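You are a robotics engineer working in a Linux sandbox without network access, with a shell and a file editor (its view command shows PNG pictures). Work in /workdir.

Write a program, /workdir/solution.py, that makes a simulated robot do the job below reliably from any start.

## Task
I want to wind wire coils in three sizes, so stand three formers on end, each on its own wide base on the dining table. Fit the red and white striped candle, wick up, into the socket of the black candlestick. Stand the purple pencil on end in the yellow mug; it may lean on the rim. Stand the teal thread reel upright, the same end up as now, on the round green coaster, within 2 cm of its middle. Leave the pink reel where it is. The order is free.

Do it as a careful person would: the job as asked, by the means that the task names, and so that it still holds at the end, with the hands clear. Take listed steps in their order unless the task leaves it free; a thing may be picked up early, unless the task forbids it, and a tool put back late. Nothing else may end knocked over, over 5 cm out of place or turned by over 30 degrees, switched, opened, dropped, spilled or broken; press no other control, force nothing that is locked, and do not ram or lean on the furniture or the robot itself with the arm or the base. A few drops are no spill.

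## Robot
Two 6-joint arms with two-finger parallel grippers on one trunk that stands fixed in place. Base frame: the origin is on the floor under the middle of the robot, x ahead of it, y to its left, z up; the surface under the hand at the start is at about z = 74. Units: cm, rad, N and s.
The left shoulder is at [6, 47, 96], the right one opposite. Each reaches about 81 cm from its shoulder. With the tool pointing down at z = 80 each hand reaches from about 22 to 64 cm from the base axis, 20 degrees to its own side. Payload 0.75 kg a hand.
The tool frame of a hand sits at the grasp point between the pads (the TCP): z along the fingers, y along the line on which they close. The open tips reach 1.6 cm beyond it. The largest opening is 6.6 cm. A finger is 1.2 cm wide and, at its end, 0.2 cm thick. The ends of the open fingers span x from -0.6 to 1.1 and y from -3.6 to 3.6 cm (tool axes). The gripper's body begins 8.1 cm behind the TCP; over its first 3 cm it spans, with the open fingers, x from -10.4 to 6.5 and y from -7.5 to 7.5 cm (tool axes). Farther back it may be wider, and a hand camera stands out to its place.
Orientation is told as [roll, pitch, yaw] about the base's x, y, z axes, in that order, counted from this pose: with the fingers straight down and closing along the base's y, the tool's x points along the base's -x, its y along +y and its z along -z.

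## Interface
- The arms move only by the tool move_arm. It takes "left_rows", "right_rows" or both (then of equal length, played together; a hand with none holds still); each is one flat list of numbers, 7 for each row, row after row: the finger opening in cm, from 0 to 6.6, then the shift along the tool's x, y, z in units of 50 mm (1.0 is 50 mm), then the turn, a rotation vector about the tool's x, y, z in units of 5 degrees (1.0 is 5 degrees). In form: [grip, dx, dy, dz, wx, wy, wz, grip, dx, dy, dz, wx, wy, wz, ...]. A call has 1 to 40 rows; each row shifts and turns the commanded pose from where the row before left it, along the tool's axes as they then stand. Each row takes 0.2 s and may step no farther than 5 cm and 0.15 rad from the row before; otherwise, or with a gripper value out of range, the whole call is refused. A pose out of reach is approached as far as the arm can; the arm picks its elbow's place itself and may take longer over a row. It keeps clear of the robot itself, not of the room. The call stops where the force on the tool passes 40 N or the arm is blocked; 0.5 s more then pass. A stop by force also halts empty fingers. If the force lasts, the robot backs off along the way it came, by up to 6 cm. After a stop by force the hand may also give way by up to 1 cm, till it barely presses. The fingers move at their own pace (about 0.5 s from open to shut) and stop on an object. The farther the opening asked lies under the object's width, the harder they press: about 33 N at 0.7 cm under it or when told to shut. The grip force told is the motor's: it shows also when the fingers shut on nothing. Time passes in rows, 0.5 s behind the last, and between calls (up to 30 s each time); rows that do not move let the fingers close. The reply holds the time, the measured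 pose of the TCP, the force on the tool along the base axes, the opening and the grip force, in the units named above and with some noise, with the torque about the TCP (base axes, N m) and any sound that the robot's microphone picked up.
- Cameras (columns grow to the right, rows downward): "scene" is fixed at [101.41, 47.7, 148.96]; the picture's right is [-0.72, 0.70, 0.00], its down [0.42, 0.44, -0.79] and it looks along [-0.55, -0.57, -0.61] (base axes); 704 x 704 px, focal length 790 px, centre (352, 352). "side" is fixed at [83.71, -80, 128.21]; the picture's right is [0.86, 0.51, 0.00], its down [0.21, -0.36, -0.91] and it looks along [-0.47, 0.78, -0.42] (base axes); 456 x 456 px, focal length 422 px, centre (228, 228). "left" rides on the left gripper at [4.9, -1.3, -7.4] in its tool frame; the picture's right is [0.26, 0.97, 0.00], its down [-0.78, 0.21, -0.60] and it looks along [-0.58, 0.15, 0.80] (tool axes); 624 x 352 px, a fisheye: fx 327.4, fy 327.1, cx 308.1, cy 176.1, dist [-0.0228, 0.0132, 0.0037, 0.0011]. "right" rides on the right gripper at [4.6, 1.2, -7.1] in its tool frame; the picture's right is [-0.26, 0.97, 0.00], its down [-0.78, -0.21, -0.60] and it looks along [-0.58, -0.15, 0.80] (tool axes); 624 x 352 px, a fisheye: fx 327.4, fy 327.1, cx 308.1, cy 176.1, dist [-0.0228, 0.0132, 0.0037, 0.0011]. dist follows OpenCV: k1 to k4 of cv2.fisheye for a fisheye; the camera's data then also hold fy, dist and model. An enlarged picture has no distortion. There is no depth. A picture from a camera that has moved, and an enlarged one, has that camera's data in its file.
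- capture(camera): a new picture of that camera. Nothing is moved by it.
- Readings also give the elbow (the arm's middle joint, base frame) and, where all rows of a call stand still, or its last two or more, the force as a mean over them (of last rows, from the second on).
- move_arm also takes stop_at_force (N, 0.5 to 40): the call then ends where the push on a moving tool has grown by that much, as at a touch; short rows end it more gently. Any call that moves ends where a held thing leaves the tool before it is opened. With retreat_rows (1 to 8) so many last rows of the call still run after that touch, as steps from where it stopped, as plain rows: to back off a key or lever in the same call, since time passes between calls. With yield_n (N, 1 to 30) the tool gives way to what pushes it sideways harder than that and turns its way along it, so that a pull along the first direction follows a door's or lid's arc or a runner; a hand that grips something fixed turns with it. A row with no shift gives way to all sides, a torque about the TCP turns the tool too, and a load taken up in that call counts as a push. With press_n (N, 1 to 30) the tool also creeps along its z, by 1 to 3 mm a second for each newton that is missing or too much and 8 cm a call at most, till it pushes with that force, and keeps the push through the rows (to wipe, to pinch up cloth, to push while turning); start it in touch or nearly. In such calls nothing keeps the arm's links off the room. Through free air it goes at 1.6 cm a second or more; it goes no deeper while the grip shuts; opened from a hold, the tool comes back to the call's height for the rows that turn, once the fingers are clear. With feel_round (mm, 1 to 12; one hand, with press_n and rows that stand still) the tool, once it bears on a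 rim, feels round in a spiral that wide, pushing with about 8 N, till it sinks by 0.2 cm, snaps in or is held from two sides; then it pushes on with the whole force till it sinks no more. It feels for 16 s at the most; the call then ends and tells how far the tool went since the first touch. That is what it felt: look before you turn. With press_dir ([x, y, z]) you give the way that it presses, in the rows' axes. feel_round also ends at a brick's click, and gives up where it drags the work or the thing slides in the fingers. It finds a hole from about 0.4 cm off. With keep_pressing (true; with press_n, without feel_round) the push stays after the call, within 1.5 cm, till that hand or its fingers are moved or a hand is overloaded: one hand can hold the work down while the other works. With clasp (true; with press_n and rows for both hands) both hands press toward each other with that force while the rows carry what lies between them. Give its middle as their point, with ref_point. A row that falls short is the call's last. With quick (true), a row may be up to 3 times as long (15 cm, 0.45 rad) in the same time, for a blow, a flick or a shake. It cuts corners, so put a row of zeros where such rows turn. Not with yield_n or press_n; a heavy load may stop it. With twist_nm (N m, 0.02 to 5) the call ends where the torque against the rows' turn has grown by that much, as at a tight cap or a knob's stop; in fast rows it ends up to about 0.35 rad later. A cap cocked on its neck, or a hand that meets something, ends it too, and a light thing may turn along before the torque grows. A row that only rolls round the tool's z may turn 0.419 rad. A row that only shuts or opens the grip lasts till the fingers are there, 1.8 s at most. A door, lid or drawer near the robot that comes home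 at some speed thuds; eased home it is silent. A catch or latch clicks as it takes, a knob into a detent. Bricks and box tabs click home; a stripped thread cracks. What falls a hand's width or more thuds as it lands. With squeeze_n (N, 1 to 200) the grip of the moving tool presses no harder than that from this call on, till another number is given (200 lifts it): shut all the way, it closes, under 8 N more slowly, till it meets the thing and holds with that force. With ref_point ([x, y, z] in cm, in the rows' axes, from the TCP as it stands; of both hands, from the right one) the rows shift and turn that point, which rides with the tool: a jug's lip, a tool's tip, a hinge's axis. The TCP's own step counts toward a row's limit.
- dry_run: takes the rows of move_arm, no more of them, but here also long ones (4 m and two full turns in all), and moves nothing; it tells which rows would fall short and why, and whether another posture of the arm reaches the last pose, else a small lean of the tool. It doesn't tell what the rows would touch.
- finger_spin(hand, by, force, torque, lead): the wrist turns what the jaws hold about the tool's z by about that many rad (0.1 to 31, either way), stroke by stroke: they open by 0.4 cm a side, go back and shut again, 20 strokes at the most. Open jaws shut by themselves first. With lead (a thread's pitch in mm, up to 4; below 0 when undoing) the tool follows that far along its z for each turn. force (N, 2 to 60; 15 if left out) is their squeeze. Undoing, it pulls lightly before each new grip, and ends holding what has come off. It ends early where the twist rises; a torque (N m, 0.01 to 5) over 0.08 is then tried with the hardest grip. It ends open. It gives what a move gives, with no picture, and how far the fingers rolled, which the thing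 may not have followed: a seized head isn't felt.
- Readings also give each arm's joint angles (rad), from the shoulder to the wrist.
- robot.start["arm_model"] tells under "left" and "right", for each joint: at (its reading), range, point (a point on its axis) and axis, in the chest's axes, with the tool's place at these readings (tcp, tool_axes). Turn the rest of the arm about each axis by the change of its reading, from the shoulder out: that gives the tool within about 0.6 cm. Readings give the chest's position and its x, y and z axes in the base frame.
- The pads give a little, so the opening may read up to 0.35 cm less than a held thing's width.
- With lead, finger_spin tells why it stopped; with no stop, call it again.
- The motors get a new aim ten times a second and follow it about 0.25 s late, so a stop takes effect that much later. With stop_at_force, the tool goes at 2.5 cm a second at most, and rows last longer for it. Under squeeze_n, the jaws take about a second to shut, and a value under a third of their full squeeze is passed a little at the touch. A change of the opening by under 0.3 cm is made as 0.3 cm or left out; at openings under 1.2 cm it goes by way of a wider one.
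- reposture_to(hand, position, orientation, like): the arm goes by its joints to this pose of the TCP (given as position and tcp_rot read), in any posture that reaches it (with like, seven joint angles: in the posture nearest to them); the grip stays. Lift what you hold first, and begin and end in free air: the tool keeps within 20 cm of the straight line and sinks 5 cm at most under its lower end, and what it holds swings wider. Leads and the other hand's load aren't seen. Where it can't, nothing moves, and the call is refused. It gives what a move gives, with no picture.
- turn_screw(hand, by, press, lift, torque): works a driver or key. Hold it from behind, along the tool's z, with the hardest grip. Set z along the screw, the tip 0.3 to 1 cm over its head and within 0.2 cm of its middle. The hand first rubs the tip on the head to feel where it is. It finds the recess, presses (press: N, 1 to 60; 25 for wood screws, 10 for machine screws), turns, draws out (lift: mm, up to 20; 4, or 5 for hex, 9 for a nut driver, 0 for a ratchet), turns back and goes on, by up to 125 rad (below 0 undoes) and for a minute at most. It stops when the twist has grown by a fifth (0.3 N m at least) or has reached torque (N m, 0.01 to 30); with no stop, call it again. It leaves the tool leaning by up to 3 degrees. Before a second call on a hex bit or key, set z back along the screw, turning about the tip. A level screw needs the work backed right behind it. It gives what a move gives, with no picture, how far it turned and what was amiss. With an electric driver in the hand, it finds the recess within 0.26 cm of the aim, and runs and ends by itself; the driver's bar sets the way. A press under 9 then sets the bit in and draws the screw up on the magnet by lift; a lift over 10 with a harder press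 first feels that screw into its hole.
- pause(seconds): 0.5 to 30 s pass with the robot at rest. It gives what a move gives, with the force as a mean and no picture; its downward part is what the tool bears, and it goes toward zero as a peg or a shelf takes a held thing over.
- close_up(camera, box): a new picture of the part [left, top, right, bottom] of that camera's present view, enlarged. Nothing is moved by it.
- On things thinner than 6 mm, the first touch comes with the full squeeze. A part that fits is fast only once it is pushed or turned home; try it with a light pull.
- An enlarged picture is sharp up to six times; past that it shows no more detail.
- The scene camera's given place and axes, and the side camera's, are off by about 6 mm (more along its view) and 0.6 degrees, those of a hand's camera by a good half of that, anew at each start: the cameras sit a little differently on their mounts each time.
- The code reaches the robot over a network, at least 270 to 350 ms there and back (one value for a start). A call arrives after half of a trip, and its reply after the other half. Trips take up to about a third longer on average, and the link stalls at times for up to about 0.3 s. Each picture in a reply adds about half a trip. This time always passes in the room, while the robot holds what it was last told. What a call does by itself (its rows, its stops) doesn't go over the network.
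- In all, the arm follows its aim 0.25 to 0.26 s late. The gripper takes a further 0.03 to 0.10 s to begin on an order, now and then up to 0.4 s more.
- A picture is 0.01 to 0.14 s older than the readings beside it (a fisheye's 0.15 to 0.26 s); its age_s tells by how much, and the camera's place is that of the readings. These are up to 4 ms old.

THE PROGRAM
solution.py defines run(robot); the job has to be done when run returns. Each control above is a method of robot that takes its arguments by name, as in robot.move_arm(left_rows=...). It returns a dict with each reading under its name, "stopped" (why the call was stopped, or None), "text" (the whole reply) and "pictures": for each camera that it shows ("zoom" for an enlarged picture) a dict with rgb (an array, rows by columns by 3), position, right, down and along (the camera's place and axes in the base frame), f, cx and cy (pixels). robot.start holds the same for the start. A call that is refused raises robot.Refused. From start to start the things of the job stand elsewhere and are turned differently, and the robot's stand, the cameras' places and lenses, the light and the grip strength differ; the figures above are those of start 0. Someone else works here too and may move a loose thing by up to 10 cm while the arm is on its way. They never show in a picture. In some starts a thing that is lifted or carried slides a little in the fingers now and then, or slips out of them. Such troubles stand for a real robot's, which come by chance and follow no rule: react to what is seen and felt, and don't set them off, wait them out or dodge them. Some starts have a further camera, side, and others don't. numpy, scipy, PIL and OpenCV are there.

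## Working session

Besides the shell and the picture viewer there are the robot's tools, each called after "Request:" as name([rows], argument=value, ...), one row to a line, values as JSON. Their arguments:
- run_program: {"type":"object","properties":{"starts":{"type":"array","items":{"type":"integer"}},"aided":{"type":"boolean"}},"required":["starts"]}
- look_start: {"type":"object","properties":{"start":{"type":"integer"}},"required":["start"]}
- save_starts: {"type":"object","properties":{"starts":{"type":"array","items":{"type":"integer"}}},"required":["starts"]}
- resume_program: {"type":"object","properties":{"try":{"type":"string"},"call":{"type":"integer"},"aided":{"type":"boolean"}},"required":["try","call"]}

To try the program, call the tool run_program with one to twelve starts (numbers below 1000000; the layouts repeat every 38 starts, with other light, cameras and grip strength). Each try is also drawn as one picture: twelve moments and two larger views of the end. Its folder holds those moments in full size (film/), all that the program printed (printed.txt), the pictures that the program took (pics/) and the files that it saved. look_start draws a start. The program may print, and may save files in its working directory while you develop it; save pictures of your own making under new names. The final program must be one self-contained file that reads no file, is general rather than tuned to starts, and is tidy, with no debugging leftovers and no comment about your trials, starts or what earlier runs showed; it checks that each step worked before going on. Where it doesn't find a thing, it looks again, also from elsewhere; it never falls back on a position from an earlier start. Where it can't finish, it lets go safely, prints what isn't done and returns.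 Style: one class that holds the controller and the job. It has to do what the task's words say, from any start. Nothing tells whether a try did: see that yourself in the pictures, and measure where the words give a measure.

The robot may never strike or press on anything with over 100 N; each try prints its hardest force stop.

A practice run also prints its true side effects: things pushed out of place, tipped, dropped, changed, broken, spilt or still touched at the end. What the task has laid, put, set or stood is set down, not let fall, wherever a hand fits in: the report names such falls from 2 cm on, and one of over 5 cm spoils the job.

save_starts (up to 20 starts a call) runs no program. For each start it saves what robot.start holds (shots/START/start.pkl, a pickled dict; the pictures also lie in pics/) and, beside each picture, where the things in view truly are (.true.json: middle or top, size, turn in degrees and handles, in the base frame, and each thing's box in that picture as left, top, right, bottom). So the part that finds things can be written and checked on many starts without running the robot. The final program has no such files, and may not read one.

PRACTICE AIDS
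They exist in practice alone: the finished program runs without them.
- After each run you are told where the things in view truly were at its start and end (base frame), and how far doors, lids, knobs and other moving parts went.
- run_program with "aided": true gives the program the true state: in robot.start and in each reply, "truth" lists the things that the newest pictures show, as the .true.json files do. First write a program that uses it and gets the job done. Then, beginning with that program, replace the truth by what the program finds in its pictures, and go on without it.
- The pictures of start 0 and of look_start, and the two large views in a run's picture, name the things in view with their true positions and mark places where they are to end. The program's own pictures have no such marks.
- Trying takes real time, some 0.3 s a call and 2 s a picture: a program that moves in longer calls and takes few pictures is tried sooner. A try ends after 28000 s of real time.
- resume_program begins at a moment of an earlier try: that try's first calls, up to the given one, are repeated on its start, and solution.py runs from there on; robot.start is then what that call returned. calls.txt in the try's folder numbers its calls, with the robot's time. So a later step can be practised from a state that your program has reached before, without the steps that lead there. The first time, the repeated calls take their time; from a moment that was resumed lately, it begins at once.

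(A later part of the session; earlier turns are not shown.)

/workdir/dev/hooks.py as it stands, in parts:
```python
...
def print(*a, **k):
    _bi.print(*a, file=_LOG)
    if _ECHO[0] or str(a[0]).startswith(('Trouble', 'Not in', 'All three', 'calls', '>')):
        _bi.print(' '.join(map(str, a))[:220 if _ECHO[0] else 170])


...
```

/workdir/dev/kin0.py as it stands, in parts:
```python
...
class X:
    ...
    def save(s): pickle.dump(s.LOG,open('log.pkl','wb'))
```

```bash
cd /workdir && cat src/g_class* 
```

```text
class Job:
    """Finds the things, drives the arms and does the job."""

    def __init__(self, robot):
        self.robot = robot
        self.rng = np.random.default_rng(0)
        start = robot.start
        self.fixed = {camera: view_of(picture)
                      for camera, picture in start['pictures'].items() if camera not in SHOULDERS}
        self.joints = {hand: joints_for(hand, read_tool(start, hand)) for hand in SHOULDERS}
        self.drives = {hand: Record(aim=self.joints[hand] + SAG / 2, sag=SAG, slack=SLACK, push=0)
                       for hand in SHOULDERS}
        self.opening = {hand: OPEN for hand in SHOULDERS}
        self.width = dict(self.opening)
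        self.mounts = {hand: [] for hand in SHOULDERS}
        self.errors = {camera: unknowns(np.zeros(6), CAMERA_ERRORS) for camera in self.fixed}
        self.errors.update({hand: unknowns(np.zeros(15), ARM_ERRORS) for hand in SHOULDERS})
        self.table = unknowns([TABLE], 1.0)
        self.stays = {}
        self.shots = []
        self.missing = set(SHAPES)
        self.way_out = None
        self.taken_from = {}
        self.tries = dict.fromkeys(JOBS, 0)

    # ------------------------------------------------------------------------ what is where

    @property
    def level(self):
        return self.table.x[..., 0]

    def arm(self, hand, joints=None):
        return arm_at(hand, self.joints[hand] if joints is None else joints, self.errors[hand].x)

    def posture(self, hand, tool):
        return joints_for(hand, tool, self.errors[hand].x)

    def pose_of(self, stay, joints):
        thing = thing_at(stay.name, stay.x[..., :3], stay.x[..., 3:])
        return carried(self.arm(stay.hand, joints[stay.hand]).tool, thing) if stay.hand else thing

    def thing(self, name):
        return self.pose_of(self.stays[name], self.joints)

    def others(self, name):
        return [self.thing(other) for other in self.stays if other != name]

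    def holding(self, name):
        """The hand that holds a thing, or None."""
        return self.stays[name].hand if name in self.stays else None

    def load(self, hand):
        """What a hand holds, in its tool axes, or None."""
        return next((thing_at(stay.name, stay.x[:3], stay.x[3:])
                     for stay in self.stays.values() if stay.hand == hand), None)

    def borne(self, name):
        """Whether a hand, the table or its holder can be bearing a thing where it seems to be."""
        thing = self.thing(name)
        foot = min(along(thing, [0, thing.shape.length]), key=lambda end: end[2])
        if self.holding(name) or -1.5 < foot[2] - self.level < 4:
            return True
        return name in self.taken_from and length(foot - self.seats(name)[0, :3, 3]) < 4

    def begin_stay(self, thing, shift, turn, hand=None, facing_known=True):
        """Note that a thing is now about here, in a hand or not, and stays so until it is moved."""
        floor = None
        if hand:
            thing = carried(np.linalg.inv(self.arm(hand).tool), thing)
        elif thing.name not in RODS or abs(thing.axis[2]) < 0.5:
            floor = 0.0
            if thing.name == 'teal reel' and 'coaster' in self.stays:
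                coaster = self.thing('coaster')
                if length((thing.centre - coaster.centre)[:2]) < coaster.shape.radius:
                    floor = coaster.shape.length
        pinch = thing.centre + (UP - thing.centre) @ thing.axis * thing.axis
        self.stays[thing.name] = Record(
            **vars(unknowns([*thing.centre, *thing.axis], np.repeat([shift, turn], 3))),
            name=thing.name, hand=hand, floor=floor, pinch=pinch * [1, 0, 1], sighted=False,
            facing=self.stays[thing.name].facing if facing_known else 0.0)

    def mount(self, hand):
        """How far a hand's camera sits from its given place."""
        return np.median(self.mounts[hand] or [np.zeros(3)], axis=0)

    def correction(self, shot):
        """The move that takes a shot's camera from its given place to its true one."""
        errors = self.errors[shot.camera].x
        turn = rotation(errors[..., -3:])
        if shot.camera in self.fixed:
            eye = self.fixed[shot.camera].eye
            return frame(turn, eye + errors[..., :3] - turn @ eye)
        hand, joints = shot.camera, shot.joints[shot.camera]
        return (self.arm(hand, joints).tool @ frame(turn, self.mount(hand))
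                @ np.linalg.inv(arm_at(hand, joints).tool))

    def misfits(self, stays):
        """How far the stays are from their sightings, and from resting or being pinched."""
        for shot in self.shots:
            back = np.linalg.inv(self.correction(shot))
            for sighting in shot.sightings:
                thing, seen = carried(back, self.pose_of(sighting.stay, shot.joints)), sighting.seen
                sense = np.sign(thing.axis[0] @ seen.axis)
                misfit = (np.hstack([thing.centre - seen.centre, sense * thing.axis - seen.axis])
                          @ sighting.weight)
                sighting.misfit = length(misfit[0])
                yield damped(misfit)
        for stay in stays:
            centre, axis = stay.x[:, :3], unit(stay.x[:, 3:])
            if stay.hand:
                yield damped(np.hstack([np.cross(stay.pinch - centre, axis) / 0.15,
                                        axis[:, 1:2] / 0.015]))
            elif stay.floor is not None:
                upright = stay.expected[5] > 0.7
                height = self.level + stay.floor + rest_height(SHAPES[stay.name], upright)
                yield damped(np.column_stack([(centre[:, 2] - height) / 0.04,
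                                              (axis[:, :2] if upright else axis[:, 2]) / 0.002]))

    def adjust(self):
        """Fit all unknowns to all sightings, by Gauss-Newton steps."""
        stays = list({id(sighting.stay): sighting.stay
                      for shot in self.shots for sighting in shot.sightings}.values())
        blocks = [self.table, *self.errors.values(), *stays]
        x = np.concatenate([block.x for block in blocks])
        cuts = np.cumsum([len(block.x) for block in blocks])[:-1]

        def assign(values):
            for block, part in zip(blocks, np.split(values, cuts, axis=-1)):
                block.x = part

        for _ in range(8):
            assign(x + 1e-5 * np.eye(len(x) + 1, len(x), -1))
            misfit = np.hstack([*((block.x - block.expected) / block.spread for block in blocks),
                                *self.misfits(stays)])
            slopes = (misfit[1:] - misfit[0]) / 1e-5
            step = np.linalg.solve(slopes @ slopes.T, slopes @ misfit[0])
            x = x - step
            if length(step @ slopes) < 0.3:
                break
        assign(x)

    # ------------------------------------------------------------------------ looking

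    def shot(self, camera, picture):
        view = view_of(picture)
        if camera in SHOULDERS and self.width[camera] > OPEN - 0.1 and len(self.mounts[camera]) < 7:
            own = corrected(view, np.linalg.inv(arm_at(camera, self.joints[camera]).tool))
            self.mounts[camera] += find_fingers(own, self.rng)
        return Record(camera=camera, view=view, joints=dict(self.joints), sightings=[])

    def true_view(self, shot):
        """A fresh shot's view from where its camera truly is, with the hands that may block it."""
        view = corrected(shot.view, self.correction(shot))
        view.hands = [Record(tool=self.arm(hand).tool, width=width)
                      for hand, width in self.width.items()]
        return view

    def capture(self, camera):
        return self.shot(camera, self.robot.capture(camera=camera)['pictures'][camera])

    def overview(self, *hands):
        return [self.capture(camera) for camera in (*self.fixed, *hands)]

    def enlarge(self, camera, middle, half):
        size = self.fixed[camera].size
        half = min(half, size.min() / 2)
        middle = np.clip(middle, half, size - half)
        box = [float(edge) for edge in (*(middle - half), *(middle + half))]
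        return self.shot(camera, self.robot.close_up(camera=camera, box=box)['pictures']['zoom'])

    def close_ups(self, names):
        """An enlarged shot of these things from each fixed camera that has them in view."""
        things = [self.thing(name) for name in names]
        points = np.array([end + way * (thing.shape.radius + 1.5) for thing in things
                           for end in along(thing, [0, thing.shape.length])
                           for way in (*np.eye(3), *-np.eye(3))])
        shots = []
        for camera, view in self.fixed.items():
            pixels = project(view, points)
            if in_picture(view, pixels).any():
                low, high = np.clip([pixels.min(0), pixels.max(0)], 0, view.size)
                shots.append(self.enlarge(camera, (low + high) / 2, max(*(high - low) / 2, 60)))
        return shots

    def calibrating_shots(self, hand):
        return [shot for shot in self.shots if shot.camera == hand and len(shot.sightings) > 1]

    def calibrated(self, hand):
        return len(self.calibrating_shots(hand)) >= 5 and len(self.mounts[hand]) >= 3

    def doubt(self, camera):
        """By what angle a camera's aim may still be off."""
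        if camera in self.fixed:
            return 0.01
        return max(0.015, 0.1 * 0.6 ** len(self.calibrating_shots(camera)))

    def track(self, shots, names):
        """Sight known things where they are expected, and adjust."""
        news = {}
        for shot in shots:
            view, doubt = self.true_view(shot), self.doubt(shot.camera)
            back = np.linalg.inv(self.correction(shot))
            for stay in [self.stays[name] for name in names if name in self.stays]:
                guess, others = self.pose_of(stay, shot.joints), self.others(stay.name)
                if not in_picture(view, project(view, along(guess, guess.shape.h))).any():
                    continue
                shift, turn = (0.2, 0.01) if stay.sighted else stay.spread[2:4]
                sighting = measure(view, guess, shift + doubt * length(guess.centre - view.eye),
                                   turn + doubt, others, self.rng)
                if sighting is None:
                    continue
                blur = np.eye(6) + np.repeat([0.03, 0.002], 3)[:, None] ** 2 * sighting.information
                values, vectors = np.linalg.eigh(sighting.information @ np.linalg.inv(blur))
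                sighting.weight = np.kron(np.eye(2), back[:3, :3]) @ vectors * np.abs(values) ** 0.5
                sighting.seen, sighting.stay = carried(back, sighting.thing), stay
                sighting.sure = sighting.support > 0.5 and doubt < 0.02
                if stay.name in RODS and stay.floor is not None:
                    stay.facing += facing(view, sighting.thing)
                if not shot.sightings:
                    self.shots.append(Record(**vars(shot) | dict(view=None)))
                shot.sightings.append(sighting)
                news.setdefault(stay.name, []).append(sighting)
        self.adjust()
        self.missing -= {name for name in news if self.accept(self.stays[name], news[name])}

    def accept(self, stay, sightings):
        """Whether fresh sightings show the thing; the false ones among them are dropped.

        Turns its stay end for end, or begins a new one, where they call for it.
        """
        if stay.facing < 0:
            stay.x[3:] *= -1
            stay.expected[3:] *= -1
            stay.facing *= -1
        best = max(sightings, key=lambda sighting: sighting.support)
        if stay.sighted and best.sure and best.misfit > MISFIT:
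            sense = np.sign(best.thing.axis @ self.thing(stay.name).axis)
            self.begin_stay(thing_at(stay.name, best.thing.centre, sense * best.thing.axis),
                            3, 0.2, stay.hand)
            stay = self.stays[stay.name]
            for sighting in sightings:
                sighting.stay = stay
            self.adjust()
        shown = (sum(one.support for one in sightings if one.misfit < MISFIT) > 0.45
                 and self.borne(stay.name))
        for sighting in sightings:
            if not shown or sighting.misfit > MISFIT:
                sighting.weight = np.zeros((6, 6))
        stay.sighted |= shown
        return shown

    def search(self, shots, name):
        """Look for a thing in its hand, or in its holder and on the table; begin a stay there."""
        best, others, hand, likely = None, self.others(name), self.holding(name), []
        if hand:
            likely = guesses_swung(self.arm(hand).tool, self.load(hand))
        elif name in self.taken_from:
            likely = guesses_in(self.thing(JOBS[name].holder), name)
        for shot in shots:
            if shot.camera == hand and (best or name in RODS):
                continue
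            view = self.true_view(shot)
            for guess in likely if hand else [*likely, *guesses_on_table(view, name, self.level)]:
                lying = name in RODS and guess.axis[2] == 0
                shift = 2.5 if lying else 1.5 if hand else 0.5 + 0.4 * guess.shape.radius
                turn = 0.02 if guess.axis[2] == 1 else 0.12
                sighting = measure(view, guess, shift, turn, others, self.rng)
                if sighting is None:
                    continue
                ray = sighting.thing.centre - view.eye
                stretch = (guess.centre - view.eye)[2] / ray[2]
                hidden = 0 if any(guess is one for one in likely) else max(0.5 - sighting.shown, 0)
                score = (sighting.support * (1 - 1.5 * hidden)
                         - 2 * abs(stretch - 1) - abs(sighting.thing.axis[2] - guess.axis[2]))
                if score > (best.score + 0.03 if best else 0.55 if hand else 0.35):
                    best = Record(score=score, centre=view.eye + stretch * ray,
                                  axis=sighting.thing.axis)
                if score > 0.7:
                    break
        if best is None:
            return
        if name in self.stays and not hand and abs(best.axis[2]) < 0.5:
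            # What has toppled points away from where its foot was.
            best.axis *= np.sign(best.axis @ (best.centre - along(self.thing(name), 0)))
        self.begin_stay(thing_at(name, best.centre, best.axis), 1.5, 0.1, hand, bool(hand))
        self.track(shots, [name])

    def examine(self, shots):
        """Track the things in the shots, and search these for the ones that are missing."""
        self.track(shots, list(self.stays))
        for name in SHAPES:
            if name in self.missing:
                self.search(shots, name)

    def free_hands(self, point):
        """The hands that hold nothing, the nearer to the point first."""
        return sorted((hand for hand in SHOULDERS if not self.load(hand)),
                      key=lambda hand: length(SHOULDERS[hand] - point))

    def further_looks(self, names):
        """Shots for finding things that are missing, each set from elsewhere than the last."""
        for name in names:
            if name in self.missing and name in self.stays:
                yield self.close_ups([name])
                for hand in self.free_hands(self.thing(name).centre)[:1] * 2:
                    if name in self.missing:
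                        yield [self.look_at(hand, self.thing(name).centre, 22)]
        for hand in SHOULDERS:
            self.park(hand)
        yield self.overview()
        for camera, view in self.fixed.items():
            for middle in product((0.3, 0.7), repeat=2):
                yield [self.enlarge(camera, middle * view.size, 0.3 * view.size.min())]
        for y, x in product((-15, 15, -50, 50), (30, 60)):
            spot = np.array([x, y, self.level])
            yield [self.look_at(self.free_hands(spot)[0], spot, 35)]

    def find(self, names):
        """Go on looking until all of these things show."""
        looks = self.further_looks(names)
        while self.missing & set(names) and (shots := next(looks, None)) is not None:
            self.examine(shots)
        self.require(names)

    def require(self, names):
        lost = sorted(self.missing & set(names))
        if lost:
            raise RuntimeError(f'the {" and the ".join(lost)} could not be seen')

    def survey(self, names):
        """Find out anew where the loose things are, these ones without fail."""
        self.missing = set(SHAPES) - {name for name, stay in self.stays.items() if stay.hand}
        hands = [hand for hand in SHOULDERS if self.calibrated(hand)
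                 and length(self.joints[hand] - PARKED[hand]) > 0.2]
        self.examine(self.overview(*hands))
        self.find(names)

    def look_at(self, hand, target, distance):
        """A shot of a point by a hand's camera, in a posture unlike those of its earlier shots."""
        self.park(other_hand(hand))
        bearing, slant, roll, farther = self.rng.uniform(
            [0, 2.1, 0, 0], [2 * np.pi, 3.1, 2 * np.pi, 20], (2000, 4)).T
        aim = rotation(np.outer(bearing, UP)) @ rotation(np.outer(slant, LEFT))
        turns = aim @ rotation(np.outer(roll, UP)) @ rotation(0.52 * LEFT)
        origins = target - (distance + farther - 10)[:, None] * aim[:, :, 2]
        postures = self.posture(hand, frame(turns, origins))
        cost = (strain(postures) + 0.02 * farther
                + 0.25 * np.abs(postures - self.joints[hand]).max(1))
        for shot in self.calibrating_shots(hand)[-5:]:
            unlike = (postures - shot.joints[hand]) / [0.3, 0.3, 0.4, 0.7, 0.5, 1]
            cost += np.exp(-unlike ** 2).sum(1)
        best = np.argsort(cost)[:300]
        gaps = self.clearance(hand, postures[best])
        cost = cost[best] + 10 * crowding(gaps, 8) + BARRED * (gaps < 3)
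        if cost.min() < BARRED:
            self.opening[hand] = OPEN
            self.travel(hand, postures[best[cost.argmin()]])
        return self.capture(hand)

    def calibrate(self, hand):
        """Find an arm's errors and its camera's seat by looking at the things from five sides."""
        for _ in range(10):
            if self.calibrated(hand):
                return
            middle = np.mean([self.thing(name).centre for name in self.stays], axis=0)
            middle[1] += 0.15 * (SHOULDERS[hand] - middle)[1]
            self.examine([self.look_at(hand, middle, 32)])
        raise RuntimeError(f'the {hand} arm could not be calibrated')

    # ------------------------------------------------------------------------ planning

    def clearance(self, hand, postures, opening=None, load=None, touch=()):
        """The least gap between an arm, with its load, and anything else.

        Fingers and load may touch what is named in touch.
        """
        load = load or self.load(hand)
        balls = hand_balls(opening or self.width[hand])
        if load:
            spine = along(load, np.linspace(0, load.shape.length, int(load.shape.length / 2) + 1))
            balls = np.vstack([balls, np.insert(spine, 3, load.shape.radius, axis=1)])
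        arm = self.arm(hand, postures[..., None, :])
        forearm = arm.elbow + np.linspace(0, 1, 6)[:, None] * (arm.wrist - arm.elbow)
        points = np.concatenate([forearm, placed(arm.tool, balls[:, :3])], axis=-2)
        radii = np.r_[np.full(6, 5.0), balls[:, 3]]
        body = 6 + len(BODY_BALLS)
        other = self.arm(other_hand(hand))
        robot = [(other.shoulder, other.elbow, 7), (other.elbow, other.wrist, 5),
                 (*placed(other.tool, np.outer([-HAND - 5, TIP], UP)), 11),
                 *((shoulder - 13 * UP, shoulder + 5 * UP, 10) for shoulder in SHOULDERS.values())]
        gaps = [('table', points[..., 2] - self.level),
                ('robot', length(points - np.clip(points, *SHELF))),
                *(('robot', cylinder_gap(points, *part)) for part in robot),
                *((thing.name, cylinder_gap(points, *part))
                  for thing in self.others(load and load.name) for part in bulk_of(thing))]
        least = [(gap - radii)[..., :body if name in touch else None].min(-1) for name, gap in gaps]
        for link in ((arm.shoulder, arm.elbow, 5), (arm.elbow, forearm[..., 4:5, :], 2)):
            least.append((cylinder_gap(points, *link) - radii)[..., 6:].min(-1) + 3)
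        return np.min(least, axis=0)

    def line_cost(self, hand, tools, way, **contact):
        """The cost of moving the tool straight between each frame and that frame shifted by way."""
        line = shifted(tools[..., None, :, :], np.linspace(0, 1, 4)[:, None] * way[..., None, :])
        postures = self.posture(hand, line)
        jump = np.abs(np.diff(postures, axis=-2)).max((-2, -1))
        cost = strain(postures).max(-1) + BARRED * (jump > 0.5)
        open_ = cost < BARRED
        gap = self.clearance(hand, postures[open_], **contact).min(-1)
        cost[open_] += crowding(gap, 2.5) + BARRED * (gap < 0)
        return cost

    def seat_costs(self, hand, load, seats):
        """The cost of lowering a load onto each seat, in plain view of the fixed cameras."""
        job, tools = JOBS[load.name], seats @ end_frame(load)
        costs = self.line_cost(hand, tools, (job.rim - job.floor + HOVER) * UP, load=load,
                               opening=OPEN, touch=('table', job.holder))
        for view in self.fixed.values():
            sight = unit(tools[:, :3, 3] - view.eye)
            behind_hand = np.maximum((sight * tools[:, :3, 2]).sum(1) - 0.45, 0)
            end_on = np.maximum(0.5 - length(np.cross(sight, seats[:, :3, 2])), 0)
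            costs += 2 * (behind_hand + end_on) / len(self.fixed) ** 2
        return costs

    def plan_grasp(self, thing, seats, whim=0):
        """The best grasp from which the thing can be set onto one of the seats, or None.

        Whim makes the choice partly a matter of chance, so that a second try differs.
        """
        best = Record(cost=BARRED)
        tools, dislike = grasps_of(thing)
        contact = dict(opening=approach_opening(thing), touch=('table', thing.name))
        backwards = -tools[:, :3, 2]
        upwards = unit(UP - tools[:, :3, 1] * tools[:, 2:3, 1])
        for hand in SHOULDERS:
            ways = APPROACH * np.array([unit(upwards + 0.5 * backwards), backwards])
            out_of_view = np.maximum(-(ways * tools[:, :3, 0]).sum(-1) - 1, 0)
            costs = (self.line_cost(hand, tools, ways, **contact) + dislike + [[0], [0.1]]
                     + 0.3 * out_of_view + whim * self.rng.random(ways.shape[:2]))
            for index in np.argsort(costs.min(0)):
                cost, way = costs[:, index].min(), ways[costs[:, index].argmin(), index]
                if cost >= best.cost:
                    break
                load = carried(np.linalg.inv(tools[index]), thing)
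                cost += self.seat_costs(hand, load, seats).min()
                if cost < best.cost:
                    best = Record(cost=cost, hand=hand, index=index, way=way, tool=tools[index])
        return best if best.cost < BARRED else None

    def route(self, hand, goal):
        """Postures that lead to the goal by two points on the way, well clear of everything."""
        ends = np.array([self.joints[hand], goal])
        least = min(self.clearance(hand, ends).min() - 0.3, 0.3)

        def paths(trials, count):
            offsets = np.zeros((len(trials), 4, 6))
            offsets[:, 1:3] = 0.35 * trials[:, 1:].reshape(-1, 2, 6) * [1, 1, 1, 2, 1.5, 2]
            offsets[:, 1:3, 1] -= 0.3 * np.abs(trials[:, :1])
            corners = ends[0] + np.outer([0, 0.15, 0.85, 1], ends[1] - ends[0]) + offsets
            corners[:, 1:3] = np.clip(corners[:, 1:3], LOWEST + 0.05, HIGHEST)
            legs = np.linspace(corners[:, :-1], corners[:, 1:], count, endpoint=False, axis=2)
            return np.concatenate([legs.reshape(len(trials), -1, 6), corners[:, -1:]], axis=1)

        def score(trials):
            postures = paths(trials, 8)
            gaps = self.clearance(hand, postures)
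            steps = (length(np.diff(self.arm(hand, postures).tool[..., :3, 3], axis=1)) / 30
                     + length(np.diff(postures, axis=1)) / 2)
            near = crowding(np.minimum(gaps[:, 1:], gaps[:, :-1]), 6)
            return -(steps * (1 + 2 * near)).sum(1) - 20 * np.maximum(least - gaps.min(1), 0)

        direct = paths(np.zeros((1, 13)), 30)[0]
        if self.clearance(hand, direct).min() > 5:
            return direct
        for size in (0.5, 0.9, 1.4):
            stages = [(size, 60), (size / 2, 40), (size / 4, 40), (size / 8, 30)]
            path = paths(climb(score, 13, stages, self.rng)[None], 30)[0]
            if self.clearance(hand, path).min() >= least:
                return path
        raise RuntimeError(f'the {hand} arm has no free way')

    # ------------------------------------------------------------------------ moving

    def play(self, hand, aims):
        """Send the arm through these aims for its joints, one to a row where a row can do it."""
        drive = self.drives[hand]
        corners = np.vstack([drive.aim, aims])
        aims = np.vstack([np.linspace(last, aim, int(share / 0.9) + 2)[1:]
                          for last, aim, share in zip(corners, aims, row_shares(hand, corners))])
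        for part in np.array_split(aims, -(-len(aims) // 40)):
            tools = arm_at(hand, np.vstack([drive.aim, part])).tool
            steps = np.linalg.inv(tools[:-1]) @ tools[1:]
            turns = Rotation.from_matrix(steps[:, :3, :3]).as_rotvec(degrees=True)
            rows = np.insert(np.hstack([steps[:, :3, 3], turns]) / 5, 0, self.opening[hand], axis=1)
            reply = self.robot.move_arm(**{f'{hand}_rows': rows.ravel().tolist()})
            self.joints = {side: joints_for(side, read_tool(reply, side)) for side in SHOULDERS}
            drive.aim = self.joints[hand] if reply['stopped'] else part[-1]
            self.width[hand], load = reply[f'{hand}_width'], self.load(hand)
            if load and self.width[hand] < 0.6 * load.shape.radius:
                self.begin_stay(fallen(self.thing(load.name), self.level), 3, 0.3)
                raise RuntimeError(f'the {load.name} has slipped out of the fingers')
            if reply['stopped']:
                raise RuntimeError(f'the {hand} arm was {reply["stopped"]}')

    def follow(self, hand, path, speed, free=True):
        """Move along closely spaced postures, gently at both ends, leading each joint's friction.

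        A slow move through free air tells how much lead the joints need. Moves into touch that
        follow each other push the harder the more the earlier ones fell short.
        """
        drive = self.drives[hand]
        progress = np.r_[0, np.cumsum(row_shares(hand, path) / speed + 1e-9)]
        rows = np.arange(int(progress[-1] + 3.5))
        ramp = np.minimum(np.minimum((rows + 1) / 3, (len(rows) - rows) / 4), 1)
        stations = np.cumsum(ramp) * progress[-1] / ramp.sum()
        postures = np.column_stack([np.interp(stations, progress, joint) for joint in path.T])
        push = 0 if free else drive.push
        sense = before = np.clip((drive.aim - path[0] - drive.sag) / drive.slack, -1, 1)
        aims, turning_point = [], path[0]
        for posture in postures:
            moving = np.abs(posture - turning_point) > 0.001
            sense = np.where(moving, np.sign(posture - turning_point), sense)
            turning_point = np.where(moving, posture, turning_point)
            aims.append(posture + drive.sag + sense * drive.slack + push)
        self.play(hand, np.array([*aims, aims[-1]]))
        short = path[-1] - self.joints[hand]
        drive.push = 0 if free else np.clip(push + 0.5 * short, -0.06, 0.06)
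        if speed == SLOW and free:
            lesson = 0.65 * np.clip(short, -0.02, 0.02) * (np.abs(sense) == 1)
            reversal = np.abs(sense - before) / 4
            drive.slack = np.clip(drive.slack + reversal * lesson * sense, 0.5 * SLACK, 1.6 * SLACK)
            drive.sag = np.clip(drive.sag + (1 - reversal) * lesson, SAG - 0.04, SAG + 0.04)

    def travel(self, hand, goal):
        if np.abs(goal - self.joints[hand]).max() > 0.05:
            self.follow(hand, self.route(hand, goal), BRISK)

    def park(self, hand):
        if not self.load(hand):
            self.opening[hand] = OPEN
            self.travel(hand, PARKED[hand])

    def reach(self, hand, tool, free=True, weave=0):
        """Move the tool slowly and straight to a frame, or weaving across that line."""
        now, shares = self.arm(hand).tool, np.linspace(0, 1, 60)[:, None]
        turn = Rotation.from_matrix(tool[:3, :3] @ now[:3, :3].T).as_rotvec()
        aside = weave * np.sin(10 * np.pi * shares) * heading(3 * np.pi * shares[:, 0])
        path = self.posture(hand, frame(rotation(shares * turn) @ now[:3, :3],
                                        now[:3, 3] + shares * (tool - now)[:3, 3] + aside))
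        if np.any(np.abs(np.diff(path, axis=0)) > 0.06) or path[-1, 2] < 0.1:
            raise RuntimeError(f'the {hand} arm cannot get there in a straight line')
        self.follow(hand, path, GROPING if weave else SLOW, free)

    def grip(self, hand, opening):
        self.opening[hand] = opening
        self.play(hand, np.tile(self.drives[hand].aim, (3, 1)))
```

```bash
cd /workdir && cat src/h_job* src/x_run*
```

```text
    # ------------------------------------------------------------------------ the job

    def seats(self, name):
        return seats_in(self.thing(JOBS[name].holder), JOBS[name])

    def spare_seats(self, name):
        """Frames for putting a thing down on the table, somewhere between the things."""
        shape, count = SHAPES[name], 300
        corners = [other.centre for other in self.others(name)] + [self.taken_from[name][:3, 3]]
        spots = self.rng.dirichlet(np.full(len(corners), 0.3), count) @ corners
        spots[:, 2] = self.level + rest_height(shape, name not in RODS) + 0.1
        turns = rotation(np.outer(circle(count), UP)) @ rotation((name in RODS) * np.pi / 2 * LEFT)
        turns[::2] = turns[::2] @ rotation(np.pi * UP)
        return frame(turns, spots - shape.centre * turns[:, :, 2])

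    def in_place(self, name):
        """Whether a thing was last seen standing in or on its holder."""
        job = JOBS[name]
        if {name, job.holder} & self.missing or self.holding(name):
            return False
        thing, holder = self.thing(name), self.thing(job.holder)
        if name == 'pencil':
            to_mouth = along(holder, job.rim) - thing.centre
            return (abs(thing.axis[2]) > 0.5 and to_mouth[2] > -1
                    and length(np.cross(to_mouth, thing.axis)) < holder.shape.radius + 0.5)
        gap = along(thing, 0) - along(holder, job.floor)
        return thing.axis[2] > 0.98 and length(gap[:2]) < 1.5 and abs(gap[2]) < 1

    def pick(self, name):
        """Grasp a thing so that it can go to its holder, or failing that to a better place."""
        thing, whim = self.thing(name), 1.5 * max(self.tries[name] - 1, 0)
        self.tries[name] += 1
        self.taken_from[name] = shifted(np.eye(4), thing.centre)
        grasp = (self.plan_grasp(thing, self.seats(name), whim)
                 or self.plan_grasp(thing, self.spare_seats(name), whim))
        if grasp is None:
            raise RuntimeError(f'no hand can take the {name}')
        hand, tool, opening = grasp.hand, grasp.tool, approach_opening(thing)
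        self.park(other_hand(hand))
        self.opening[hand] = OPEN
        self.travel(hand, self.posture(hand, shifted(tool, grasp.way)))
        self.way_out = hand, self.arm(hand).tool
        for leeway, shares in ((2, [0.7, 0.45]), (1, [0.3, 0.15]), (0.5, [0])):
            self.missing.add(name)
            self.examine(self.overview(hand))
            self.require([name])
            planned, tool = tool, grasps_of(self.thing(name))[0][grasp.index]
            cost = self.line_cost(hand, tool[None], grasp.way, opening=opening,
                                  touch=('table', name))
            if length(hand_span(tool) - hand_span(planned)).max() > leeway or cost >= BARRED:
                raise RuntimeError(f'the {name} is not as it was')
            self.opening[hand] = opening
            for share in shares:
                self.reach(hand, shifted(tool, share * grasp.way), free=share > 0)
        self.grip(hand, 0)
        if abs(self.width[hand] + 0.15 - 2 * thing.shape.radius) > 0.4:
            raise RuntimeError(f'the fingers did not close on the {name}')
        self.begin_stay(self.thing(name), 0.5, 0.1, hand)
        self.taken_from[name] = self.arm(hand).tool @ np.linalg.inv(end_frame(self.load(hand)))
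        self.lift(hand, shifted(tool, 1.2 * UP), 0.85 * grasp.way)

    def lift(self, hand, tool, way):
        """Raise a load to a frame and on by way, drawing it aside first if something is over it."""
        self.reach(hand, tool)
        draws = np.multiply.outer(np.arange(0, 10, 1.5), heading(circle(12))).reshape(-1, 3)
        ends = shifted(tool, draws)
        cost = (self.line_cost(hand, ends, -draws, touch=['table']) + 0.2 * length(draws)
                + self.line_cost(hand, ends, way, touch=['table']))
        if draws[cost.argmin()].any():
            self.reach(hand, ends[cost.argmin()])
        self.way_out = hand, shifted(ends[cost.argmin()], way)
        self.back_out()

    def place(self, name):
        """Carry a held thing over its holder and set it in, or else put it down."""
        hand, job, seats = self.holding(name), JOBS[name], self.seats(name)
        load = self.load(hand)
        hovers = shifted(seats @ end_frame(load), (job.rim - job.floor + HOVER) * UP)
        postures = self.posture(hand, hovers)
        costs = self.seat_costs(hand, load, seats) + 0.1 * length(postures - self.joints[hand])
        if costs.min() >= BARRED:
            self.put_aside(name)
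            return
        self.park(other_hand(hand))
        self.travel(hand, postures[costs.argmin()])
        self.way_out = hand, self.arm(hand).tool
        self.lower(name, costs.argmin())
        self.release(max(guesses_in(self.thing(job.holder), name),
                         key=lambda rest: rest.axis @ self.thing(name).axis))

    def lower(self, name, index):
        """Lower a held thing, under watch, from over its holder onto the seat of that index."""
        hand, job = self.holding(name), JOBS[name]
        depth = job.rim - job.floor

        def offset():
            gap = self.arm(hand).tool @ np.linalg.inv(end) - seat
            return Record(aside=length(gap[:2, 3]), height=gap[2, 3], askew=length(gap[:3, 2]))

        def hold_at(height, weave=0):
            self.reach(hand, shifted(seat @ end, height * UP), height > depth, weave)
            print('      offset', offset())  # DEV
            return offset()

        for dip in np.linspace(1.1, 2.5, 10):
            self.watch(name)
            seat, end = self.seats(name)[index], end_frame(self.load(hand))
            now = offset()
            if now.aside > 5 or now.askew > 0.4:
                raise RuntimeError(f'the {name} or the {job.holder} has shifted')
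            lined_up = now.aside < job.aside + 0.5 and now.askew < job.askew + 0.08
            if lined_up and now.height < job.short:
                return
            if not lined_up or now.height > depth + 2.5:
                if now.height < depth + 1:
                    self.reach(hand, shifted(self.arm(hand).tool, (depth + 4 - now.height) * UP))
                hold_at(depth + 3)
                hold_at(depth + 1.7)
                continue
            if now.height > depth - 0.3:
                for height in (0.8, 0.6, 0.45):
                    if hold_at(depth + height).aside < job.aside:
                        break
                if job.weave:
                    hold_at(depth - 0.8, job.weave)
                if depth > 0 and hold_at(depth - dip).height > depth - 0.5:
                    continue
            for _ in range(job.pushes):
                if hold_at(-0.15).height < 0.1:
                    break
            # What has to be weaved in may slide in the fingers instead, so it needs another look.
            if not job.weave and offset().height < job.short:
                return
        raise RuntimeError(f'the {name} did not go into place')

    def watch(self, name):
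        """Measure anew how a held thing sits in the fingers, and where its holder is."""
        hand, names = self.holding(name), [name, JOBS[name].holder]
        self.begin_stay(self.thing(name), 0.7, 0.1, hand)
        self.missing.update(names)
        shots = self.close_ups(names)
        self.track([*shots, self.capture(hand)], names)
        # A hand's own camera cannot tell how far a rod has swung between the pads.
        if name in RODS and all(one.stay.name != name for shot in shots for one in shot.sightings):
            self.search(self.overview(hand), name)
        if self.missing & set(names):
            self.examine(self.overview(hand))
            self.find(names)

    def put_aside(self, name):
        """Put a held thing down on the table, if possible where it can be taken to its holder."""
        hand = self.holding(name)
        load = self.load(hand)
        tools = np.array([*self.spare_seats(name), self.taken_from[name]]) @ end_frame(load)
        costs = self.line_cost(hand, tools, HOVER * UP, opening=approach_opening(load),
                               touch=['table'])
        free = [tools[index] for index in np.argsort(costs)[:12] if costs[index] < BARRED]
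        if not free:
            raise RuntimeError(f'there is no room to put the {name} down')
        tool = next((tool for tool in free
                     if self.plan_grasp(carried(tool, load), self.seats(name))), free[0])
        self.travel(hand, self.posture(hand, shifted(tool, HOVER * UP)))
        self.way_out = hand, self.arm(hand).tool
        self.reach(hand, shifted(tool, UP))
        self.reach(hand, tool, free=False)
        self.release(fallen(self.thing(name), self.level))

    def release(self, thing):
        """Stop pushing, let a thing come to rest as given, and draw the fingers back."""
        hand = self.holding(thing.name)
        tool = self.arm(hand).tool
        self.reach(hand, tool)
        self.begin_stay(thing, 1, 0.25 if thing.name == 'pencil' else 0.06)
        self.way_out = hand, shifted(tool, -6 * tool[:3, 2] + UP)
        self.grip(hand, approach_opening(thing) + 2 * abs(thing.axis[2]) * (thing.name in RODS))
        self.back_out()

    def back_out(self):
        """Leave the neighbourhood of a thing by the way noted for it."""
        if self.way_out:
            (hand, tool), self.way_out = self.way_out, None
            if self.opening[hand] == 0 and not self.load(hand):
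                self.grip(hand, self.width[hand] + 1.5)
            self.reach(hand, tool)

    def step(self, name):
        """Bring one thing to its place from whatever state it is in."""
        self.find([name, JOBS[name].holder])
        if not self.holding(name):
            for hand in SHOULDERS:
                self.calibrate(hand)
            self.pick(name)
        self.place(name)

    def attempt(self, action, *arguments):
        try:
            action(*arguments)
        except (RuntimeError, self.robot.Refused) as trouble:
            print(f'Trouble: {trouble}.')

    def settle(self, name):
        """Work at a thing until it is seen in its place; let go of it safely if it never is."""
        for _ in range(6):
            if self.in_place(name):
                return
            self.attempt(self.step, name)
            self.attempt(self.back_out)
            self.attempt(self.survey, [name, JOBS[name].holder])
        for _ in range(3):
            if self.holding(name):
                self.attempt(self.put_aside, name)
                self.attempt(self.back_out)

    def run(self):
        self.attempt(self.survey, list(SHAPES))
        undone = list(JOBS)
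        for _ in range(2):
            for name in undone:
                self.settle(name)
            self.attempt(self.survey, [*JOBS, *(job.holder for job in JOBS.values())])
            undone = [name for name in JOBS if not self.in_place(name)]
            if not undone:
                break
        for hand in SHOULDERS:
            self.attempt(self.park, hand)
        print(f'Not in place: {", ".join(undone)}.' if undone else 'All three stand in place.')


def run(robot):
    Job(robot).run()
```

```bash
cd /workdir && for d in runs/016_*; do echo "== $d $(wc -l < $d/calls.txt)"; cat $d/printed.txt; done; cat dev/p2.py; cat dev/p1.py; cat dev/build.py; cat dev/show.py
```

```text
== runs/016_start1000 172
All three stand in place.
== runs/016_start1003 312
All three stand in place.
== runs/016_start1006 167
Trouble: the candle has slipped out of the fingers.
All three stand in place.
== runs/016_start1009 159
Trouble: the pencil is not as it was.
All three stand in place.
== runs/016_start1012 150
All three stand in place.
== runs/016_start1015 158
Trouble: the pencil is not as it was.
All three stand in place.
== runs/016_start1018 150
All three stand in place.
== runs/016_start1021 147
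All three stand in place.
== runs/016_start1024 147
All three stand in place.
== runs/016_start1027 147
All three stand in place.
== runs/016_start1030 148
All three stand in place.
== runs/016_start1033 148
All three stand in place.
# how often does a slightly different grip bar the planned set-down?
from p1 import *
def one(a):
    s,k=a; j=setup(s); r=np.random.default_rng(100*s+k); out=[]
    j.fixed=Job(Record(start=start(int(r.integers(40))))).fixed
    if k%2: j.fixed.pop('side')
    for h in SHOULDERS: j.errors[h].x=r.normal(size=15)*ARM_ERRORS*.7
    for n,job in JOBS.items():
        if n not in j.stays or job.holder not in j.stays: continue
        g=j.plan_grasp(j.thing(n),j.seats(n))
        if g is None: out.append((s,k,n,'NONE')); continue
        bad=0
        for _ in range(10):
            load=carried(frame(rotation(r.normal(size=3)*[.015,.025,.015]),r.normal(size=3)*.15)@np.linalg.inv(g.tool),j.thing(n))
            bad+=j.seat_costs(g.hand,load,j.seats(n)).min()>=BARRED
        if bad or g.cost>3.5: out.append((s,k,n,g.hand,round(g.cost,1).item(),int(bad)))
    return out
if __name__=='__main__':
    with Pool(2) as p: print(sum(p.map(one,list(product(range(38),range(6)))),[]))
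from vis import *
from multiprocessing import Pool
def setup(s,jit=0):
    d=start(s); ("scene" in sys.argv) and d["pictures"].pop("side",0); j=Job(Record(start=d)); T=layout(s); r=np.random.default_rng(s+jit)
    j.table.x[0]=along(T['candlestick'],0)[2]
    for n,t in T.items(): j.begin_stay(t,1,.1,facing_known=False)
    j.joints={h:PARKED[h].copy() for h in SHOULDERS}
    return j
def one(s):
    j=setup(s); o=f'{s:2d}'
    for n,job in JOBS.items():
        if n not in j.stays or job.holder not in j.stays: continue
        t0=time.time(); g=j.plan_grasp(j.thing(n),j.seats(n))
        if g is None: o+=f' | {n} NONE'; continue
        R=g.tool[:3,:3]; load=carried(np.linalg.inv(g.tool),j.thing(n)); c=j.seat_costs(g.hand,load,j.seats(n)); t=j.seats(n)[c.argmin()]@end_frame(load)
        o+=f' | {g.hand[0]} c{g.cost:.1f}/{c.min():.1f} tilt{np.degrees(np.arccos(-R[2,2])):3.0f} roll{np.degrees(np.arcsin(abs(R[2,1]))):3.0f} down{np.degrees(np.arcsin(-t[2,2])):3.0f} q{j.posture(g.hand,t)[2:].round(1)} {time.time()-t0:.1f}s'
    return o
if __name__=='__main__':
    with Pool(2) as p:
        for o in p.imap(one,eval(sys.argv[1])): print(o)
import sys,glob
mode=sys.argv[1] if len(sys.argv)>1 else 'dev'
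src=''.join(open(f).read() for f in sorted(glob.glob('/workdir/src/[a-x]_*.py')))
if mode=='final':
    src=''.join(l for l in src.splitlines(True) if not l.rstrip().endswith('# DEV'))
else:
    res=(f'/workdir/out/state_{sys.argv[2]}.pkl',open(sys.argv[3]).read()) if mode=='resume' else None
    src+=f'\nRESUME = {res!r}\n'
    src+=f'\nNO_SIDE = {"noside" in sys.argv}\n'+open('/workdir/dev/hooks.py').read()
compile(src,'solution.py','exec')
open('/workdir/solution.py','w').write(src)
if mode=='final':
    for i,l in enumerate(src.splitlines(),1):
        if len(l)>100: print('long',i,len(l))
print('built',mode,len(src.splitlines()))
# show.py RUN n1 n2 ... : pictures of these calls (raw)
import sys,glob,os,pickle,cv2,numpy as np
def files(run):
    d=f'/workdir/runs/{run}'; L=pickle.load(open(d+'/log.pkl','rb'))
    F=iter(sorted((f for f in glob.glob(d+'/pics/*.png') if '/000_' not in f),key=lambda f:int(os.path.basename(f).split('_')[0])))
    return {i:next(F) for i,l in enumerate(L) if i and isinstance(l[2],dict) and l[2]['pictures']}
def tile(im,w,h):
    k=min(w/im.shape[1],h/im.shape[0]); im=cv2.resize(im,None,fx=k,fy=k,interpolation=cv2.INTER_AREA)[:h,:w]; o=np.zeros((h,w,3),'u1'); o[:im.shape[0],:im.shape[1]]=im; return o
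def grid(ims,path='/workdir/out/a.png'):
    wide=all(i.shape[1]>i.shape[0] for i in ims); w,h=(520,294) if wide else (520,520)
    ims=[tile(i,w,h) for i in ims]; n=min(3,len(ims)); ims+=[ims[0]*0]*(-len(ims)%n)
    cv2.imwrite(path,np.vstack([np.hstack(ims[i:i+n]) for i in range(0,len(ims),n)]))
if __name__=='__main__':
    ims=[]
    for a in sys.argv[1:]:
        if 'start' in a: F=files(a)
        else: ims.append(cv2.putText(cv2.imread(F[int(a)]),a,(5,25),0,.8,(0,0,255),2))
    grid(ims)
```

```bash
cd /workdir && python -c "
from PIL import Image
import glob
fs=sorted(glob.glob('runs/016_*/film/11_*.png'))
ims=[Image.open(f).convert('RGB') for f in fs]
print([i.size for i in ims])
w,h=ims[0].size
s=480/w
W,H=int(w*s),int(h*s)
sheet=Image.new('RGB',(4*W,3*H))
for k,i in enumerate(ims): sheet.paste(i.resize((W,H)),((k%4)*W,(k//4)*H))
sheet.save('out/ends016.png')
"
```

```text
[(640, 400), (640, 400), (640, 400), (640, 400), (640, 400), (640, 400), (640, 400), (640, 400), (640, 400), (640, 400), (640, 400), (640, 400)]
```

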